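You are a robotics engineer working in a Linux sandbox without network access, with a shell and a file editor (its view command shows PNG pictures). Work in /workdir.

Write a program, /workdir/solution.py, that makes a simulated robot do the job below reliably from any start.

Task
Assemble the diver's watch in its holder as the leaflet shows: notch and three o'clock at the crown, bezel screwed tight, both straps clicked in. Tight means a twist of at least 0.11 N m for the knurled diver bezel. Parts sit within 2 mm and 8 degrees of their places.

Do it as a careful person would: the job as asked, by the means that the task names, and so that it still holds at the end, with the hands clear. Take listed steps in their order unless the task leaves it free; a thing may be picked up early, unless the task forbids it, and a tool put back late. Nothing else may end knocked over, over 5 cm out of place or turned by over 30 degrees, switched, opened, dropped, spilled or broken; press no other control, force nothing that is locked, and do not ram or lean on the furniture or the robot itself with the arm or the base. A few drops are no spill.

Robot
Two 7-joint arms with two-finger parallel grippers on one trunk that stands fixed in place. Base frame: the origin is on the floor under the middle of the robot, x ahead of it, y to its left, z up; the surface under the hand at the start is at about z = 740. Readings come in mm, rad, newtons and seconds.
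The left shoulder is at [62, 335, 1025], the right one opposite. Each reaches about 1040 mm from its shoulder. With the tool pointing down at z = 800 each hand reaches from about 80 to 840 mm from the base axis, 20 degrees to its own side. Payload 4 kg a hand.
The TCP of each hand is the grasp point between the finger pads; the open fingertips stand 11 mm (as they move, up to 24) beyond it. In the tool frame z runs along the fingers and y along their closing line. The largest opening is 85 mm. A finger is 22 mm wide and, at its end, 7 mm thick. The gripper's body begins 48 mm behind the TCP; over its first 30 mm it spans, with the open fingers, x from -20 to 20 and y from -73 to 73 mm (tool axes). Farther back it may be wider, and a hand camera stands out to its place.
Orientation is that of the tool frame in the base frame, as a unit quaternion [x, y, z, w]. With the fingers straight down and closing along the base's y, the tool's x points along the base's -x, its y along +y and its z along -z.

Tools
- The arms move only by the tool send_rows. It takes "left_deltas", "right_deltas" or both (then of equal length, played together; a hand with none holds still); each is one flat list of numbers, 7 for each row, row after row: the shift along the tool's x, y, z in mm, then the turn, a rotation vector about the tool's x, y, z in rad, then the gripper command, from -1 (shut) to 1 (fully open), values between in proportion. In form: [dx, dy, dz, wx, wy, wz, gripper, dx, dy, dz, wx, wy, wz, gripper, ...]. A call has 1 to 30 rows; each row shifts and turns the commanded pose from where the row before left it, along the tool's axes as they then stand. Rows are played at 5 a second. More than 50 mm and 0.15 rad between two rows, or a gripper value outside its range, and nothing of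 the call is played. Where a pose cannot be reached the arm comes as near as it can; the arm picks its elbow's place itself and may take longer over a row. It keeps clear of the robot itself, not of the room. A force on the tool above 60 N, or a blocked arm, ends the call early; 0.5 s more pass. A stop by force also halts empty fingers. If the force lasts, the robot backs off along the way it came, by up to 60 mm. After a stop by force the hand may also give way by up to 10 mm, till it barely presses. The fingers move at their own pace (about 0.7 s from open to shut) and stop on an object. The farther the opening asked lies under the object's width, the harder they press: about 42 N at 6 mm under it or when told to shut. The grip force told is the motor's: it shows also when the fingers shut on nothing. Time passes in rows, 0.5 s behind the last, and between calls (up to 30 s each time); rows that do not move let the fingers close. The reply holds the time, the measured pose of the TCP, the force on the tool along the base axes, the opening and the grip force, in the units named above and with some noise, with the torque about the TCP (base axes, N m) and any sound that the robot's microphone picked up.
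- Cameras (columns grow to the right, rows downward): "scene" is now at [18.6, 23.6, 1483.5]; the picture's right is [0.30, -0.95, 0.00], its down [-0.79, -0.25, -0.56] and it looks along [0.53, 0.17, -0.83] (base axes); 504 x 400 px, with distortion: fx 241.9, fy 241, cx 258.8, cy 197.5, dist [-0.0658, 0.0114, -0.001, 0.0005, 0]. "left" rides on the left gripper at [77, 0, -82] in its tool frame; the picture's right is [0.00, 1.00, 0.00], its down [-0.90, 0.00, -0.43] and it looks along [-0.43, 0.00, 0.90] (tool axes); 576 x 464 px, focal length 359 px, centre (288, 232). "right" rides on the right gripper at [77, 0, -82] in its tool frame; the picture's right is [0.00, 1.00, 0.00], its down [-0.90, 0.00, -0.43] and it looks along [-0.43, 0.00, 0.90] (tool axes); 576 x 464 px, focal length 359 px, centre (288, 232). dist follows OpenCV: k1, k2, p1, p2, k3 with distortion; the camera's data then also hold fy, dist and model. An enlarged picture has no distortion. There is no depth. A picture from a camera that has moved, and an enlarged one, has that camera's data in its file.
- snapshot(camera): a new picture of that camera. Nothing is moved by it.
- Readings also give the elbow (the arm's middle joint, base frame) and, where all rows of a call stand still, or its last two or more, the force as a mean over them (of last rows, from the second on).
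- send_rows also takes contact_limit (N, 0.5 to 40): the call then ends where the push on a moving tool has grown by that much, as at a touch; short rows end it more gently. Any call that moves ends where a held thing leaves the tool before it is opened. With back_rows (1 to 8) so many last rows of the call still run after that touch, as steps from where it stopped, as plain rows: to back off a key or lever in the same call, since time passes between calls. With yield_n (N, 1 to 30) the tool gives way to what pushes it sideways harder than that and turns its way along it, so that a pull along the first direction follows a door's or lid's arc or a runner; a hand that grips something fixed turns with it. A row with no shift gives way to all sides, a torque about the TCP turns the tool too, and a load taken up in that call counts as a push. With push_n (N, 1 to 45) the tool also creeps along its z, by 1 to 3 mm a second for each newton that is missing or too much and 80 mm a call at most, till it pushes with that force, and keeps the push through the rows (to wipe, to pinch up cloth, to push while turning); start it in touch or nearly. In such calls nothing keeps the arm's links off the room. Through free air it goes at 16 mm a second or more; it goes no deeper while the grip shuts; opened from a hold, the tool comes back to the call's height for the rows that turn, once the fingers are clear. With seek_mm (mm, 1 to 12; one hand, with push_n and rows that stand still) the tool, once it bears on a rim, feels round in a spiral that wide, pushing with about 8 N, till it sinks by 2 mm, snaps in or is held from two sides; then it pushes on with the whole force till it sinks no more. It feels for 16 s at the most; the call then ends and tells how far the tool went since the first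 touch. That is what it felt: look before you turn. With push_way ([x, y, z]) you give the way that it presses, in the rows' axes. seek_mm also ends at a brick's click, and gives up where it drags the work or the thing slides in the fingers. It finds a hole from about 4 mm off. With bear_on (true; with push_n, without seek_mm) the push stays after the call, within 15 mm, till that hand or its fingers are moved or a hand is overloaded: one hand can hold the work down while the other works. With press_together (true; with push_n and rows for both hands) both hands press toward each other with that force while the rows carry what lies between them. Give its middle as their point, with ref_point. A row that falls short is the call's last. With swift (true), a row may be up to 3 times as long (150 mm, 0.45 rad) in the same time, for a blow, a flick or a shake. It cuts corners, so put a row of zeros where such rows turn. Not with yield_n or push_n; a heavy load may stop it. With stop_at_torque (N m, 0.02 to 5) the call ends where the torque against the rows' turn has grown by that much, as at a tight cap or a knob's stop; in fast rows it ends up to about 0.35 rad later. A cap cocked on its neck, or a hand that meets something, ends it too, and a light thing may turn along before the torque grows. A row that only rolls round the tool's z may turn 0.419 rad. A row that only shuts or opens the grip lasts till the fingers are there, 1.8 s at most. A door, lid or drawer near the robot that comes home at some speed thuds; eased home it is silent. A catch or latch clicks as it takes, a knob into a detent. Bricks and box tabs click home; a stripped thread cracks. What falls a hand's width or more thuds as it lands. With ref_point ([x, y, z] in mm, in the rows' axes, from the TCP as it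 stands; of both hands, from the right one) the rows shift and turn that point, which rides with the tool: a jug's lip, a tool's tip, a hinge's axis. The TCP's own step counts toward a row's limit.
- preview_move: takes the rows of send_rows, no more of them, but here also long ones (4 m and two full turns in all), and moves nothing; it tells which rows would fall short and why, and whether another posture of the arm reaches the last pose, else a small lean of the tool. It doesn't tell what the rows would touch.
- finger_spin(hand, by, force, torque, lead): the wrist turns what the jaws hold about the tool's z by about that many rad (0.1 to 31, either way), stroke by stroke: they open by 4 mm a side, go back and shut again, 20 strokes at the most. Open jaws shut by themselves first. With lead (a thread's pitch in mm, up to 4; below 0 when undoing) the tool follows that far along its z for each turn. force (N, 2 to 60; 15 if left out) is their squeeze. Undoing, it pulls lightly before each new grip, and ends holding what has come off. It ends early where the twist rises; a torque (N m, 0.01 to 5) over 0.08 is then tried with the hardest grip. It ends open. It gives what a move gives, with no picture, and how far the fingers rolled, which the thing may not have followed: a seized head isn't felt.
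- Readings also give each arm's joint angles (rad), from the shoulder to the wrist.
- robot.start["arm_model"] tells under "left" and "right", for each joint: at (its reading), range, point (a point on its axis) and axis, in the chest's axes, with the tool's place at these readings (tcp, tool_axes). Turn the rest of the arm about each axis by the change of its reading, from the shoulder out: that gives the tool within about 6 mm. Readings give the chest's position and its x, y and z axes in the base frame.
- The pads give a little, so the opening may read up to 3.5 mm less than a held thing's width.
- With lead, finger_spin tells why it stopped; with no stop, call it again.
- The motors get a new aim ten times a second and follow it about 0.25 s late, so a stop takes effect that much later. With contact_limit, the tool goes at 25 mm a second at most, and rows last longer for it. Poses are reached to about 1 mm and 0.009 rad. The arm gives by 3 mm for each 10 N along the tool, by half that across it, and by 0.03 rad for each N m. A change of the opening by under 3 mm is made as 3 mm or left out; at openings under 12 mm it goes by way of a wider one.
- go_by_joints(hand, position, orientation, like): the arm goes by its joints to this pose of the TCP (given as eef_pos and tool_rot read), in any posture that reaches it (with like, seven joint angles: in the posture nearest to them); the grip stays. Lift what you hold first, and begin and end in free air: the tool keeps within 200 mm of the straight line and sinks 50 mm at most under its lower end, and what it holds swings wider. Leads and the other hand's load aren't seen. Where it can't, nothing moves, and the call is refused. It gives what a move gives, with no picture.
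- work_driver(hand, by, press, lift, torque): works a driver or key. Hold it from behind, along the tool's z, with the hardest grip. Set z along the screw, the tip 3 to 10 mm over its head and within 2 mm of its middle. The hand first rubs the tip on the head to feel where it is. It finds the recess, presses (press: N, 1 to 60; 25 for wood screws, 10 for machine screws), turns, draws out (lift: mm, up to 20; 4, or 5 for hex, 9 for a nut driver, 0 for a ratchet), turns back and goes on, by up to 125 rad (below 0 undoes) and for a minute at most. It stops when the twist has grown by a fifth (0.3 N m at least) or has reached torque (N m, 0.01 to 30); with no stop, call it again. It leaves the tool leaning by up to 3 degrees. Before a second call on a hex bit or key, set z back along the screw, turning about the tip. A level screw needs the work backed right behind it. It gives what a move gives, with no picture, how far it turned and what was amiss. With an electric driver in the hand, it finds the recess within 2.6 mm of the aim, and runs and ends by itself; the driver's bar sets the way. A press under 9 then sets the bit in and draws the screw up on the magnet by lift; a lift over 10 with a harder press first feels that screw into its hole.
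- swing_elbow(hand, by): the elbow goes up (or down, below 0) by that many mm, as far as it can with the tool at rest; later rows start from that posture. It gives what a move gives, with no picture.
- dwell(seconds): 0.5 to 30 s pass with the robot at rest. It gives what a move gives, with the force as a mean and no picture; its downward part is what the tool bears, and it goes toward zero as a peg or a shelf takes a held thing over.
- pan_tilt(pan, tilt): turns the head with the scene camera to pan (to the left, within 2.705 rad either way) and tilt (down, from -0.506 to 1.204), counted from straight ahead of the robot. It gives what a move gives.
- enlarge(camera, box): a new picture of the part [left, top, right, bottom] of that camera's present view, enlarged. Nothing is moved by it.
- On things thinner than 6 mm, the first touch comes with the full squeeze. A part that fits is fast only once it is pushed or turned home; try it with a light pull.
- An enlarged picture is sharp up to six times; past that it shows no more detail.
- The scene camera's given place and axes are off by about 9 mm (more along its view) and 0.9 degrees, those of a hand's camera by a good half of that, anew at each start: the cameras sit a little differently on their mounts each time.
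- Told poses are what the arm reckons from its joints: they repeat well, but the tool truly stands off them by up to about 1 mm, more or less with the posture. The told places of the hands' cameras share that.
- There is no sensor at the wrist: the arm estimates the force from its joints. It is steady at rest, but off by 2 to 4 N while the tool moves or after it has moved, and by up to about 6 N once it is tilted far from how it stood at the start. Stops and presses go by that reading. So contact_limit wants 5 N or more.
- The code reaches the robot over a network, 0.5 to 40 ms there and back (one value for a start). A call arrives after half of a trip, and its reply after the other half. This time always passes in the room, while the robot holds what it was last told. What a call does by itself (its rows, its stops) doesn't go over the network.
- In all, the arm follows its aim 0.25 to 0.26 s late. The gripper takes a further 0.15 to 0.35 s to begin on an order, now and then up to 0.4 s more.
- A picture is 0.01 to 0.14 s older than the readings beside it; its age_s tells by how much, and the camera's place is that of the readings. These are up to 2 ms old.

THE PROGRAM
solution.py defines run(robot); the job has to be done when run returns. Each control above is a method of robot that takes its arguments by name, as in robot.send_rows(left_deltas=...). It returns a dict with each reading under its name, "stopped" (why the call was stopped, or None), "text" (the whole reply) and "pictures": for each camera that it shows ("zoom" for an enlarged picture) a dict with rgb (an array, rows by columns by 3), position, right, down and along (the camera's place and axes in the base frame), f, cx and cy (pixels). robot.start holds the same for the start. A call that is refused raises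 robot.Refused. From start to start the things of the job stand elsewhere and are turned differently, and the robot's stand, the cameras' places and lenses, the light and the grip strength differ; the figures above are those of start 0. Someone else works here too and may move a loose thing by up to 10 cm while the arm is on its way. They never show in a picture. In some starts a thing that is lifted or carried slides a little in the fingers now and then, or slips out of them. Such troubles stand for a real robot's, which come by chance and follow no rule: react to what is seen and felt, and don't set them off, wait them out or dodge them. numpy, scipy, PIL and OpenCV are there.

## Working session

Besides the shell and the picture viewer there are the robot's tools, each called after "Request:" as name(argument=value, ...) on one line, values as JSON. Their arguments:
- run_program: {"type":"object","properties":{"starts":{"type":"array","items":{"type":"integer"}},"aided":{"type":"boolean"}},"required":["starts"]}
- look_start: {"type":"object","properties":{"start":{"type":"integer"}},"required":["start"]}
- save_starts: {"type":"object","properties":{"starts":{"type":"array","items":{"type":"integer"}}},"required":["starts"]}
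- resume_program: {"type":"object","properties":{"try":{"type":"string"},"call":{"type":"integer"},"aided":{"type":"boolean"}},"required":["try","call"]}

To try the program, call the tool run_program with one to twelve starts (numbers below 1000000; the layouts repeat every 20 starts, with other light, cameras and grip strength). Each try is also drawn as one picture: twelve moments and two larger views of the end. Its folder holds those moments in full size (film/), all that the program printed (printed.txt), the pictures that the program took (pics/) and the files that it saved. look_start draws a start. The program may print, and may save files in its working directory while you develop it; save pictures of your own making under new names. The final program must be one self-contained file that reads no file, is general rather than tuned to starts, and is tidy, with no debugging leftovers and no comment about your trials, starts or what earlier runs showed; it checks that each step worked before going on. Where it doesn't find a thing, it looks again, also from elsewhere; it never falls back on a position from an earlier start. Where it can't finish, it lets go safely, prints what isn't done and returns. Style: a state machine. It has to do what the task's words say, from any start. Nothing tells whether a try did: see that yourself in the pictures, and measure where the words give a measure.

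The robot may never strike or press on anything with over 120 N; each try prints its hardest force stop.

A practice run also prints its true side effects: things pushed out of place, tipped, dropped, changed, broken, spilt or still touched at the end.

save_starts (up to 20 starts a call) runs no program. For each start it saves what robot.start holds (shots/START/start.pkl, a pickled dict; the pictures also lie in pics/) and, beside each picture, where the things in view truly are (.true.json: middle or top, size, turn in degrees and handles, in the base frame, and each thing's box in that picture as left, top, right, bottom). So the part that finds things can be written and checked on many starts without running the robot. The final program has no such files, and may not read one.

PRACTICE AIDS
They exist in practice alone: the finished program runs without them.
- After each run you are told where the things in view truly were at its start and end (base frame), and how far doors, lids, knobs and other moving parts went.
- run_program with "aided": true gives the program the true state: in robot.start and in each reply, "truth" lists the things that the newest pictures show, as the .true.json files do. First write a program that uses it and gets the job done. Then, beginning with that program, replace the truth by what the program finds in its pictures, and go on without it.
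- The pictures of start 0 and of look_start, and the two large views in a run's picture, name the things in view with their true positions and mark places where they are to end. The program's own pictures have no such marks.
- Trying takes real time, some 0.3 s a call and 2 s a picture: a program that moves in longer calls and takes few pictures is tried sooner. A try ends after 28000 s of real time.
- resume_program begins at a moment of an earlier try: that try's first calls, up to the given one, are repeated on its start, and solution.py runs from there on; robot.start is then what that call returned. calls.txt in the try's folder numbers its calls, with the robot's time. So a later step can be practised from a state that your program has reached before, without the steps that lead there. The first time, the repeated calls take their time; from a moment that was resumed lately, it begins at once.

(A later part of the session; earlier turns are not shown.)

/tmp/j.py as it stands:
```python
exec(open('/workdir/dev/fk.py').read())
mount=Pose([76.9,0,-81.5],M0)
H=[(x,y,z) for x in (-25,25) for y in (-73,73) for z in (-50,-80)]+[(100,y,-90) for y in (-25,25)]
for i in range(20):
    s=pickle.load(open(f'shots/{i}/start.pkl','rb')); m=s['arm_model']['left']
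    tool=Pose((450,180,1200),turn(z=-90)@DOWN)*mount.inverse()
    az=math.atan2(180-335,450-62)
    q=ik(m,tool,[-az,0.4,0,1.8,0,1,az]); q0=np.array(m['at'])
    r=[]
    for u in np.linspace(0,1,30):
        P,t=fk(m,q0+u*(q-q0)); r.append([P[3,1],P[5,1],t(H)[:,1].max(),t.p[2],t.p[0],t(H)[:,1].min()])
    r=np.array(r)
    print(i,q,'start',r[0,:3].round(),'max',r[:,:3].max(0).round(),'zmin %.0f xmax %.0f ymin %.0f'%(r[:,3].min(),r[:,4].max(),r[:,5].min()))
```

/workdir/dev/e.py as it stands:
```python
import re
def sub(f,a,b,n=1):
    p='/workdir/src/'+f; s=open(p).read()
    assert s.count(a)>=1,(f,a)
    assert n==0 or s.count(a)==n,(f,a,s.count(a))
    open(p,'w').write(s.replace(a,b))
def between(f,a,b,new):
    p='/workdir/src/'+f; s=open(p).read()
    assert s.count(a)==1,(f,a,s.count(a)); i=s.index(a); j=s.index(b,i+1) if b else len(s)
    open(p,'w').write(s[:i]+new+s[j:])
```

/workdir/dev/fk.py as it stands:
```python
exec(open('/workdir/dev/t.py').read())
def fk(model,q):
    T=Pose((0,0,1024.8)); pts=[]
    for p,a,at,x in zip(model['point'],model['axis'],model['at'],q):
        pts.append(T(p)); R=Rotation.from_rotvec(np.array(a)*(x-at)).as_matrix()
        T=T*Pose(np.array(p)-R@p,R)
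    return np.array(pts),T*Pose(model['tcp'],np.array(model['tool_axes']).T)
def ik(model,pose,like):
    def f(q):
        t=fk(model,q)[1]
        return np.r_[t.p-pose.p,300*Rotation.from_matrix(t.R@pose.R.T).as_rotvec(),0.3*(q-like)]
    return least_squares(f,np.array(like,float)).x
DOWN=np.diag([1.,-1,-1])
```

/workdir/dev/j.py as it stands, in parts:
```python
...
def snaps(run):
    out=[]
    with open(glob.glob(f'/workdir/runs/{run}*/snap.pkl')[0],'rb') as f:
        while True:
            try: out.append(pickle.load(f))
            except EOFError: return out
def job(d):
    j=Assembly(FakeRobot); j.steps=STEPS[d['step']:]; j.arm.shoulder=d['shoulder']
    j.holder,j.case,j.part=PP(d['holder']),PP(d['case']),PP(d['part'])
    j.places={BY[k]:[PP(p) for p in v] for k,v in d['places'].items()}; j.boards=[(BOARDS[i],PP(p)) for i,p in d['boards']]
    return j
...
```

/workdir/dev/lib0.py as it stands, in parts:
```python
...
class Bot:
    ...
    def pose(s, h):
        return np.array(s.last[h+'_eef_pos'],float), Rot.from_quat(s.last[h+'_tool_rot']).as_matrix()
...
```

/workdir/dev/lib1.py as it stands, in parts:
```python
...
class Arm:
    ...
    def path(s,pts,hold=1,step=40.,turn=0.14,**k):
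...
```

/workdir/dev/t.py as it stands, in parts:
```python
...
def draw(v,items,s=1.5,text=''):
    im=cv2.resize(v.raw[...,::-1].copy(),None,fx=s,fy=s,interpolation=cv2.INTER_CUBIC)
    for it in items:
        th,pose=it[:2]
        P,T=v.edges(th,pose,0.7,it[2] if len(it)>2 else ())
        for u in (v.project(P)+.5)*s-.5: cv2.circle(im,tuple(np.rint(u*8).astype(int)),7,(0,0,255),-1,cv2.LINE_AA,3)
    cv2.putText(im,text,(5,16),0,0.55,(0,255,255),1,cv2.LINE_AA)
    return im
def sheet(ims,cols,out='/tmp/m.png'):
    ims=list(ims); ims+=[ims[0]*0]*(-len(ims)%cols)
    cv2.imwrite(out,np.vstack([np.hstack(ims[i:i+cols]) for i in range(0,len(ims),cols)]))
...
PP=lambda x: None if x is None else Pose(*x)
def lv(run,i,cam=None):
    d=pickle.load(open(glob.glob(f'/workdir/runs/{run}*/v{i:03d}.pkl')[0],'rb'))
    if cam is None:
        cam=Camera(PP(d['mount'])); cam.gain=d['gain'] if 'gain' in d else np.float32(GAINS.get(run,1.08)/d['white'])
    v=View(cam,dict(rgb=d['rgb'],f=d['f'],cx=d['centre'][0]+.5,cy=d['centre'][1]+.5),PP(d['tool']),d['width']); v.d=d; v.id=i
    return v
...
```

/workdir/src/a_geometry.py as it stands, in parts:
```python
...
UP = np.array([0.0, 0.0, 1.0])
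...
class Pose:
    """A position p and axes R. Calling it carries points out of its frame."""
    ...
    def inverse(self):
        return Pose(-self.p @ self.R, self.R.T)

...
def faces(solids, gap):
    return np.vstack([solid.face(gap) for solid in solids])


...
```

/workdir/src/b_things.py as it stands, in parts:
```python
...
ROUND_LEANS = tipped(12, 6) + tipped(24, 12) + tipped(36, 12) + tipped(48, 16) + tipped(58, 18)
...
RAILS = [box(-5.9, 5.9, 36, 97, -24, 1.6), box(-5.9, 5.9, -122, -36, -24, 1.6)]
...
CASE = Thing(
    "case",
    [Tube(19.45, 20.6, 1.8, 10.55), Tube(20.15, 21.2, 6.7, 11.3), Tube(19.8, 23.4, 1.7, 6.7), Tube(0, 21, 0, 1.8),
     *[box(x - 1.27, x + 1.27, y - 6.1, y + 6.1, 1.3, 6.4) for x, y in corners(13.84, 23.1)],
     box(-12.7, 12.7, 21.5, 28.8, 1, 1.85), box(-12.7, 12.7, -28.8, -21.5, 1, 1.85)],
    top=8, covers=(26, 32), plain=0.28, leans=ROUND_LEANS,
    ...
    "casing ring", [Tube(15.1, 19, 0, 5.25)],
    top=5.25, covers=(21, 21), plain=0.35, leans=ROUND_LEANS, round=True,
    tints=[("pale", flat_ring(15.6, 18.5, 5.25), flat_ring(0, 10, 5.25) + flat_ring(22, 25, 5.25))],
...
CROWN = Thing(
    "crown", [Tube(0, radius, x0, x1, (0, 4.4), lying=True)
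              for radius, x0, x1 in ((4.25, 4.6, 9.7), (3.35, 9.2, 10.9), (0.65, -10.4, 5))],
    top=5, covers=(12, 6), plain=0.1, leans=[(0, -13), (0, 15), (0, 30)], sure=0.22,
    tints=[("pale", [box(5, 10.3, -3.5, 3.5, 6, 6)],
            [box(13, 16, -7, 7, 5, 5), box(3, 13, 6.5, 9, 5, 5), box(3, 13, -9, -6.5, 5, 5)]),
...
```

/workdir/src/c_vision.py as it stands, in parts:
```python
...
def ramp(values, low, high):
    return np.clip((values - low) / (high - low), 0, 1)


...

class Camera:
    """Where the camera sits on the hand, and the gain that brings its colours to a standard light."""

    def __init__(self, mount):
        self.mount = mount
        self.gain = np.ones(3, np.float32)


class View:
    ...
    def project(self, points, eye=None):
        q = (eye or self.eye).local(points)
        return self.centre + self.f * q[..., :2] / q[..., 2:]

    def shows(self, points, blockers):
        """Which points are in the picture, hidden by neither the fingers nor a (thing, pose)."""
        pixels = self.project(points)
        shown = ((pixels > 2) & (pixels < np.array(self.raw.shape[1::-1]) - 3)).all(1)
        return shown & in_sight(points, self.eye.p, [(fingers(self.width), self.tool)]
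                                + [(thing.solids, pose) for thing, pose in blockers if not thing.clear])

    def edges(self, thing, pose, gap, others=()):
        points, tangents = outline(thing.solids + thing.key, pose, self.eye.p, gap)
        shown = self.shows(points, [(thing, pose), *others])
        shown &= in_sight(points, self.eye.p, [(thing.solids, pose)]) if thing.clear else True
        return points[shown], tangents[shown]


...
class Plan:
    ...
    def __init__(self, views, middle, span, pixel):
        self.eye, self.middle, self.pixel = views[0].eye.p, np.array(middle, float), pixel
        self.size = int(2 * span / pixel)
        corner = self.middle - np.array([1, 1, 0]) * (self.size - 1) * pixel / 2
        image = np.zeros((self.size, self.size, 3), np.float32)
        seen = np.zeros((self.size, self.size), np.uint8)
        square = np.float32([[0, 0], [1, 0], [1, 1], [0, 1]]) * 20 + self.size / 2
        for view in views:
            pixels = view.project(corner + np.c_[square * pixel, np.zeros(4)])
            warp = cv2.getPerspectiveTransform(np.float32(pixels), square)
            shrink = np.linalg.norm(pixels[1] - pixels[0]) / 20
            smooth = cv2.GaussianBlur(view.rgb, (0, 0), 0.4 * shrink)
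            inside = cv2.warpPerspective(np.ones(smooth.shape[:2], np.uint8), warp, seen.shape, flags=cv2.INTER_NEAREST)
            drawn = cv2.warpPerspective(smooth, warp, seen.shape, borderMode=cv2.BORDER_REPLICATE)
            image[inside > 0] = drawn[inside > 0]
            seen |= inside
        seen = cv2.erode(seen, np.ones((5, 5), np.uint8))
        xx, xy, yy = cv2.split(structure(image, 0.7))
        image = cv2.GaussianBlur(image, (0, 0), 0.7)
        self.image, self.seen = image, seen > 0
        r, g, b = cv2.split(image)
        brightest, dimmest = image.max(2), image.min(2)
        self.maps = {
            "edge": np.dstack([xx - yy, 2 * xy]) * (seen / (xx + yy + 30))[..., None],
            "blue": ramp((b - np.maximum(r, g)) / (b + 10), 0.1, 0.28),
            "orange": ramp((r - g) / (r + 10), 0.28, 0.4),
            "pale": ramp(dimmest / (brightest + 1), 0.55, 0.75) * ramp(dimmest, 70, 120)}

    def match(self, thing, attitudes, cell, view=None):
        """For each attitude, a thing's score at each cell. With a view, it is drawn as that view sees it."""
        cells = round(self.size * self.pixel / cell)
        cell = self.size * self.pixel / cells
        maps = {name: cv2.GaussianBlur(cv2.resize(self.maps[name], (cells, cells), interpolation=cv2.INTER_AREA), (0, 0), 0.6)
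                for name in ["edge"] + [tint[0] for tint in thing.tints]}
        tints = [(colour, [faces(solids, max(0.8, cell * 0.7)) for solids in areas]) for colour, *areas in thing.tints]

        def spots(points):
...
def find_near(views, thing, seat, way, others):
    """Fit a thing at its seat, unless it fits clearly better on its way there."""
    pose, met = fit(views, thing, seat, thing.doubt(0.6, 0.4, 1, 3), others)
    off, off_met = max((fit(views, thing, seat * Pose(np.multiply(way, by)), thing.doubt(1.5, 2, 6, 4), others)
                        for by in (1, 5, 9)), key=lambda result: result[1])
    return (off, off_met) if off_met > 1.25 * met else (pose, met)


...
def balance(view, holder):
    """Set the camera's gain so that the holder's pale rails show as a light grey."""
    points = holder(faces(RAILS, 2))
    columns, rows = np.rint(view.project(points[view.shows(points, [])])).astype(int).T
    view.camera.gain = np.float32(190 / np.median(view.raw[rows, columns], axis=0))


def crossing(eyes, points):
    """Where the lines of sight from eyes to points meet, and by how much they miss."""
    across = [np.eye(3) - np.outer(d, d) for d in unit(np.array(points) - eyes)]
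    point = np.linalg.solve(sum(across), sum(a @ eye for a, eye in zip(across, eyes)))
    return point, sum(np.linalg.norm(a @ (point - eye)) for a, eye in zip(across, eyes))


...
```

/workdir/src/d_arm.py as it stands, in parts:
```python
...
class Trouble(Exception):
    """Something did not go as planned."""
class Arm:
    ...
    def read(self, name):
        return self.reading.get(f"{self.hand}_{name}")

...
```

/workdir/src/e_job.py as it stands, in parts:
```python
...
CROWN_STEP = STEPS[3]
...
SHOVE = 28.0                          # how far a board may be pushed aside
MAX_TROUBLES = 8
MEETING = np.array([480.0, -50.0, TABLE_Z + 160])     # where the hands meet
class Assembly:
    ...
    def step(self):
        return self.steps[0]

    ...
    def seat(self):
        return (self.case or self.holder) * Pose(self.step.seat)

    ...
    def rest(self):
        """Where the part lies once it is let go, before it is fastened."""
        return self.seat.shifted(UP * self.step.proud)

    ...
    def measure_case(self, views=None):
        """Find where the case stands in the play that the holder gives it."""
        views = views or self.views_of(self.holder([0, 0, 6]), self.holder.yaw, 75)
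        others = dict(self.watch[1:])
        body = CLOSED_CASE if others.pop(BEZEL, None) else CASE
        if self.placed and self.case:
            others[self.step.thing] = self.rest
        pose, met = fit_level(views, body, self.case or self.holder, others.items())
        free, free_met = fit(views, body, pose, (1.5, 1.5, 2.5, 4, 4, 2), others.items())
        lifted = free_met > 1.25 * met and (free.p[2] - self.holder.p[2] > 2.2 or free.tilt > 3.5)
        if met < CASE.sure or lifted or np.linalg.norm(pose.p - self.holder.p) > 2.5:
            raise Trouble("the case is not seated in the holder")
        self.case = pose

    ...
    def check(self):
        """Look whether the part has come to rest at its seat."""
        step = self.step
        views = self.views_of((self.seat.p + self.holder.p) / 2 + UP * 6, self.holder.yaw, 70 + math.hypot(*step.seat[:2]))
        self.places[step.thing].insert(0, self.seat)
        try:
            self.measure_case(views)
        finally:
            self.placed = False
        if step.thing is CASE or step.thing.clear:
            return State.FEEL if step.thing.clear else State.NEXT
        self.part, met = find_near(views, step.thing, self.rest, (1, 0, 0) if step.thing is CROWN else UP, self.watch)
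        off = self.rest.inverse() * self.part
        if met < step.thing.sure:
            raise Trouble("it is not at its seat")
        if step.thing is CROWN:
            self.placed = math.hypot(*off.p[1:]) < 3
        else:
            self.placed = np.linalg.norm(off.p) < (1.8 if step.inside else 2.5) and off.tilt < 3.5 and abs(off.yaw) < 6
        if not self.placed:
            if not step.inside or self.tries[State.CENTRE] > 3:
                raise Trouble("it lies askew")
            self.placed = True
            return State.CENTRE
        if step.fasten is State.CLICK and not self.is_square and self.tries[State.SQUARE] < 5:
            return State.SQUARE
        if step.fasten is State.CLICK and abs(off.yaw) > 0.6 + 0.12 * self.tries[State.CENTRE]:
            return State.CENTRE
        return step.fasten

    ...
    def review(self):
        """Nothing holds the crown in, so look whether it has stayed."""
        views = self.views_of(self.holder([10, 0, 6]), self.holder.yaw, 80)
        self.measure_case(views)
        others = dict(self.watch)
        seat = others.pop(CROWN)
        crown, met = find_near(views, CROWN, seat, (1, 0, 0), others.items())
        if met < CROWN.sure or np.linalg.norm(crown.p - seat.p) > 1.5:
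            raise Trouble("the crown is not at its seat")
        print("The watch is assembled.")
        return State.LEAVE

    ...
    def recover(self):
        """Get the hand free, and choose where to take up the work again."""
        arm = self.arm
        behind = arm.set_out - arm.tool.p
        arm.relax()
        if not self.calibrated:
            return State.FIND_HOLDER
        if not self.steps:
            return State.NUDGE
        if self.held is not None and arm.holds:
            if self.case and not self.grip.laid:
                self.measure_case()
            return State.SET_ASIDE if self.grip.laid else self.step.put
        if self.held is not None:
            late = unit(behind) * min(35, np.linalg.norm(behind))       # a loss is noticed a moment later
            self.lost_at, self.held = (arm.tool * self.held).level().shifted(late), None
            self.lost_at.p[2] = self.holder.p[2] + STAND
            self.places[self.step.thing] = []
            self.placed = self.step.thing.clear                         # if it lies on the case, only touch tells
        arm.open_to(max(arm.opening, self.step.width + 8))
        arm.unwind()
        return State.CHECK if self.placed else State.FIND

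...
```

```bash
cd /workdir; cat dev/j.py | head -40; cat > /tmp/fp.py <<'E'
exec(open('/workdir/dev/j.py').read())
from multiprocessing import Pool
def one(run):
    out=[]
    V={}
    for f in sorted(glob.glob(f'/workdir/runs/{run}/v*.pkl')):
        i=int(f[-7:-4]); v=lv(run,i)
        if v.d['state']=='CHECK': V.setdefault(v.d['step'],[]).append(v)
    S=snaps(run)
    for k in range(0,8):
        if k not in V: continue
        d=[s for s in S if s['step']==k+1 and s['state']=='FIND']
        if not d: continue
        j=job(d[0]); st=j.step
        views=V[k][-2:]
        p,met=find_near(views,st.thing,j.rest,(1,0,0) if st.thing is CROWN else UP,j.watch)
        pm=np.nan
        if k+1 in V: pm=find_near(V[k+1][:2],st.thing,j.rest,(1,0,0) if st.thing is CROWN else UP,j.watch)[1]
        off=j.rest.inverse()*p
        out.append((st.thing.name,met,pm,np.linalg.norm(off.p)))
    return out
runs=[os.path.basename(r) for r in sorted(glob.glob('/workdir/runs/066_*')+glob.glob('/workdir/runs/063_*'))]
R={}
with Pool(4) as P:
    for o in P.map(one,runs):
        for n,*x in o: R.setdefault(n,[]).append(x)
for n,x in R.items():
    x=np.array(x); print(n,'absent',np.round(np.sort(x[:,0])[[0,len(x)//2,-2,-1]],2),'present',np.round(np.sort(x[~np.isnan(x[:,1]),1])[[0,1,len(x)//2-1,-1]],2),'off',np.round(np.median(x[:,2]),1))
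E
nproc; time python3 /tmp/fp.py
```

```text
# offline Assembly from a snapshot
import sys,pickle,glob,time
for f in sorted(glob.glob('/workdir/src/[a-e]_*.py')): exec(compile(open(f).read(),f,'exec'))
exec(open('/workdir/dev/t.py').read().split('\n',2)[2])
S0=pickle.load(open('/workdir/shots/0/start.pkl','rb'))
class FakeRobot: start=S0
def snaps(run):
    out=[]
    with open(glob.glob(f'/workdir/runs/{run}*/snap.pkl')[0],'rb') as f:
        while True:
            try: out.append(pickle.load(f))
            except EOFError: return out
def job(d):
    j=Assembly(FakeRobot); j.steps=STEPS[d['step']:]; j.arm.shoulder=d['shoulder']
    j.holder,j.case,j.part=PP(d['holder']),PP(d['case']),PP(d['part'])
    j.places={BY[k]:[PP(p) for p in v] for k,v in d['places'].items()}; j.boards=[(BOARDS[i],PP(p)) for i,p in d['boards']]
    return j
def relief_im(j,marks=(),s=2,half=(170,290)):
    r=j.relief(); h=r.heights; im=cv2.applyColorMap(np.uint8(np.clip((h-738)*6,0,255)),cv2.COLORMAP_TURBO); im=cv2.resize(im,None,fx=s,fy=s,interpolation=cv2.INTER_NEAREST)
    for P,c in marks:
        for p in P: cv2.circle(im,tuple(int(v) for v in ((p[:2]-r.corner)*s)[::-1]),1,c,-1)
    return im[(400-half[0])*s:(400+half[0])*s,(400-half[1])*s:(400+half[1])*s][::-1,::-1].copy()
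2Traceback (most recent call last):
  File "/tmp/fp.py", line 22, in <module>
    runs=[os.path.basename(r) for r in sorted(glob.glob('/workdir/runs/066_*')+glob.glob('/workdir/runs/063_*'))]
          ^^
NameError: name 'os' is not defined. Did you mean: 'ps'? Or did you forget to import 'os'?

real	0m0.528s
user	0m0.572s
sys	0m0.092s
```

```bash
cd /workdir; sed -i 's/^from multiprocessing import Pool/import os\nfrom multiprocessing import Pool/; s/Pool(4)/Pool(2)/' /tmp/fp.py; time OMP_NUM_THREADS=1 OPENBLAS_NUM_THREADS=1 python3 /tmp/fp.py
```

```text
casing ring absent [0.24 0.25 0.27 0.29] present [0.45 0.48 0.52 0.65] off 5.5
movement absent [0.27 0.3  0.37 0.38] present [0.4  0.46 0.54 0.69] off 0.6
crown absent [0.06 0.1  0.17 0.19] present [0.27 0.28 0.35 0.44] off 0.6
dial ring absent [0.24 0.29 0.31 0.32] present [0.52 0.52 0.55 0.65] off 5.8
crystal absent [0.48 0.52 0.57 0.59] present [0.46 0.49 0.51 0.57] off 1.1
bezel absent [0.22 0.25 0.3  0.3 ] present [0.45 0.5  0.56 0.6 ] off 0.9
short strap absent [0.19 0.27 0.3  0.32] present [0.4  0.4  0.5  0.55] off 5.8
long strap absent [0.31 0.4  0.44 0.45] present [0.54 0.57 0.61 0.67] off 8.9
real	1m34.901s
user	2m46.345s
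sys	0m3.458s
```

```bash
cd /workdir; cat > /tmp/s.py <<'E'
exec(open('/workdir/dev/j.py').read())
ims=[]
for run in ['066_start200','066_start203','066_start207','066_start208']:
    V={}
    for f in sorted(glob.glob(f'/workdir/runs/{run}/v*.pkl'))[:32]:
        i=int(f[-7:-4]); v=lv(run,i)
        if v.d['state']=='CHECK': V.setdefault(v.d['step'],[]).append(v)
    for k in (0,1): ims.append(cv2.resize(draw(V[k][-1],[],1,run[-3:]),(320,258)))
sheet(ims,4)
E
python3 /tmp/s.py
```

```text
(no output)
```

View /tmp/m.png

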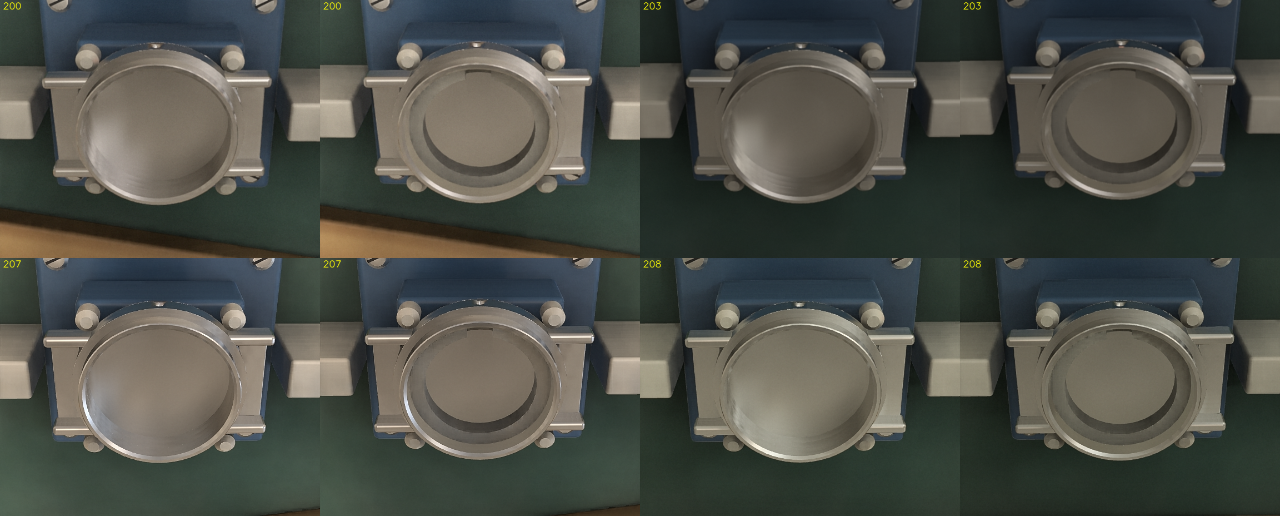

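```bash
cd /workdir; python3 - <<'E'
exec(open('dev/e.py').read())
sub('c_vision.py','''class Camera:
''','''def colours(image):
    """How much of each colour there is at each pixel."""
    r, g, b = cv2.split(image)
    brightest, dimmest = image.max(2), image.min(2)
    return {"blue": ramp((b - np.maximum(r, g)) / (b + 10), 0.1, 0.28),
            "orange": ramp((r - g) / (r + 10), 0.28, 0.4),
            "pale": ramp(dimmest / (brightest + 1), 0.55, 0.75) * ramp(dimmest, 70, 120)}


class Camera:
''')
between('c_vision.py','        r, g, b = cv2.split(image)\n        brightest, dimmest = image.max(2), image.min(2)\n        self.maps','    def match(','''        self.maps = {"edge": np.dstack([xx - yy, 2 * xy]) * (seen / (xx + yy + 30))[..., None], **colours(image)}

''')
sub('c_vision.py','''    def edges(self, thing, pose, gap, others=()):
''','''    def at(self, image, points):
        """An image's values where those of the points show that the fingers do not hide."""
        columns, rows = np.rint(self.project(points[self.shows(points, [])])).astype(int).T
        return image[rows, columns]

    def edges(self, thing, pose, gap, others=()):
''')
between('c_vision.py','    points = holder(faces(RAILS, 2))','def crossing(','''    view.camera.gain = np.float32(190 / np.median(view.at(view.raw, holder(faces(RAILS, 2))), axis=0))


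def tinted(views, thing, pose):
    """How much of its colour shows where a thing should be."""
    colour, area, _ = thing.tints[0]
    return np.r_[0, *[view.at(colours(view.rgb)[colour], pose(faces(area, 1))) for view in views]].mean()


''')
E
sed -n '/class Plan/,/def match/p' src/c_vision.py | tail -9; sed -n '/def balance/,/def crossing/p' src/c_vision.py
sed -i 's/out.append((st.thing.name,met,pm,np.linalg.norm(off.p)))/out.append((st.thing.name,tinted(views,st.thing,p),tinted(V[k+1][:2],st.thing,pp) if k+1 in V else np.nan,np.linalg.norm(off.p)))/; s/if k+1 in V: pm=find_near(\(.*\))\[1\]/if k+1 in V: pp,pm=find_near(\1)/; s/views=V\[k\]\[-2:\]/views=V[k][-2:]\n        if st.thing.clear: continue/' /tmp/fp.py;  OMP_NUM_THREADS=1 OPENBLAS_NUM_THREADS=1 python3 /tmp/fp.py; python3 -V
for r in runs/06[2-4]*; do awk '/^[A-Z_]+ /{s=$1" "$2} s=="FIND casing" && /fit casing ring/{for(i=1;i<=NF;i++) if($i=="met") m=$(i+1)} /^PICK casing/{printf "%s ", m}' $r/log.txt; done
```

```text
            image[inside > 0] = drawn[inside > 0]
            seen |= inside
        seen = cv2.erode(seen, np.ones((5, 5), np.uint8))
        xx, xy, yy = cv2.split(structure(image, 0.7))
        image = cv2.GaussianBlur(image, (0, 0), 0.7)
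        self.image, self.seen = image, seen > 0
        self.maps = {"edge": np.dstack([xx - yy, 2 * xy]) * (seen / (xx + yy + 30))[..., None], **colours(image)}

    def match(self, thing, attitudes, cell, view=None):
def balance(view, holder):
    """Set the camera's gain so that the holder's pale rails show as a light grey."""
    view.camera.gain = np.float32(190 / np.median(view.at(view.raw, holder(faces(RAILS, 2))), axis=0))


def tinted(views, thing, pose):
    """How much of its colour shows where a thing should be."""
    colour, area, _ = thing.tints[0]
    return np.r_[0, *[view.at(colours(view.rgb)[colour], pose(faces(area, 1))) for view in views]].mean()


def crossing(eyes, points):
casing ring absent [0.49 0.7  0.83 0.84] present [0.52 0.57 0.69 0.8 ] off 5.5
movement absent [0. 0. 0. 0.] present [0.88 0.88 0.88 0.9 ] off 0.6
crown absent [0.   0.03 0.08 0.1 ] present [0.77 0.79 0.89 0.95] off 0.6
dial ring absent [0. 0. 0. 0.] present [0.89 0.95 0.97 0.99] off 5.8
bezel absent [0.03 0.06 0.08 0.09] present [0.99 1.   1.   1.  ] off 0.9
short strap absent [0.   0.08 0.11 0.11] present [1. 1. 1. 1.] off 5.8
long strap absent [0.   0.01 0.02 0.07] present [1. 1. 1. 1.] off 8.9
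Python 3.13.15
0.61 0.59 0.50 0.46 0.64 0.75 0.54 0.68 0.60 0.60 0.53 0.56 0.58 0.56 0.63 0.60 0.56 0.69 0.61 0.58 0.64 0.53 0.60 0.60 0.61 0.68 0.54 0.64 0.54 0.60 0.65 
```

```bash
cd /workdir; python3 - <<'E'
exec(open('dev/e.py').read())
between('c_vision.py','def tinted(','def crossing(','''def tinted(views, thing, pose):
    """Whether its colour shows where a thing should be: edges alone can be those of what lies under it."""
    colour, area, _ = thing.tints[0]
    return np.r_[0, np.concatenate([view.at(colours(view.rgb)[colour], pose(faces(area, 1))) for view in views])].mean() > 0.25


''')
sub('b_things.py','top=5.25, covers=(21, 21), plain=0.35, leans=ROUND_LEANS, round=True,','top=5.25, covers=(21, 21), plain=0.35, leans=ROUND_LEANS, sure=0.35, round=True,')
sub('e_job.py','''        if met < step.thing.sure:
            raise Trouble("it is not at its seat")''','''        if met < step.thing.sure or not tinted(views, step.thing, self.part):
            raise Trouble("it is not at its seat")''')
sub('e_job.py','''        if met < CASE.sure or lifted or np.linalg.norm(pose.p - self.holder.p) > 2.5:''','''        missing = met < CASE.sure or not (self.watch or tinted(views, CASE, pose))
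        if missing or lifted or np.linalg.norm(pose.p - self.holder.p) > 2.5:''')
sub('e_job.py','''        if met < CROWN.sure or np.linalg.norm(crown.p - seat.p) > 1.5:''','''        if met < CROWN.sure or not tinted(views, CROWN, crown) or np.linalg.norm(crown.p - seat.p) > 1.5:''')
sub('e_job.py','''            self.places[self.step.thing] = []
            self.placed = self.step.thing.clear                         # if it lies on the case, only touch tells
''','''            self.places[self.step.thing], self.placed = [], True        # it may have fallen into its seat
''')
sub('e_job.py','MAX_TROUBLES = 8','MAX_TROUBLES = 12')
E
dev/build.sh; cat > /tmp/fp2.py <<'E'
exec(open('/workdir/dev/j.py').read())
import os
def val(views,thing,pose):
    colour, area, _ = thing.tints[0]
    return np.concatenate([view.at(colours(view.rgb)[colour], pose(faces(area, 1))) for view in views]).mean()
A=[];B=[];C=[]
for r in sorted(glob.glob('/workdir/runs/066_*')+glob.glob('/workdir/runs/063_*')):
    run=os.path.basename(r); fs=sorted(glob.glob(r+'/v*.pkl'))
    V=[lv(run,int(f[-7:-4])) for f in fs[12:22]]
    ch=[v for v in V if v.d['state']=='CHECK' and v.d['step']==0]
    if not ch: continue
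    h=PP(ch[0].d['holder']); e=V[0]; e.camera=ch[0].camera
    A.append(val([e],CASE,h)); B.append(val(ch[:2],CASE,h))
    R=[v for v in (lv(run,int(f[-7:-4])) for f in fs[-8:]) if v.d['state']=='REVIEW']
    if R: C.append(val(R,CROWN,PP(R[0].d['case'])*Pose(CROWN_STEP.seat)))
print(np.round(sorted(A),2),np.round(sorted(B),2),np.round(sorted(C),2),sep='\n')
E
python3 /tmp/fp2.py
```

```text
2110 solution.py
[0.04 0.04 0.04 0.04 0.05 0.05 0.05 0.05 0.05 0.05 0.05 0.05 0.05 0.06 0.06 0.06 0.06 0.06 0.06]
[0.59 0.61 0.64 0.68 0.72 0.74 0.75 0.79 0.8  0.81 0.81 0.82 0.85 0.87 0.87 0.87 0.89 0.91 0.92]
[0.87 0.91 0.94 0.95 0.96 0.97 0.97 0.97 0.98 0.98 0.98 0.99 1.   1.   1.   1.  ]
```

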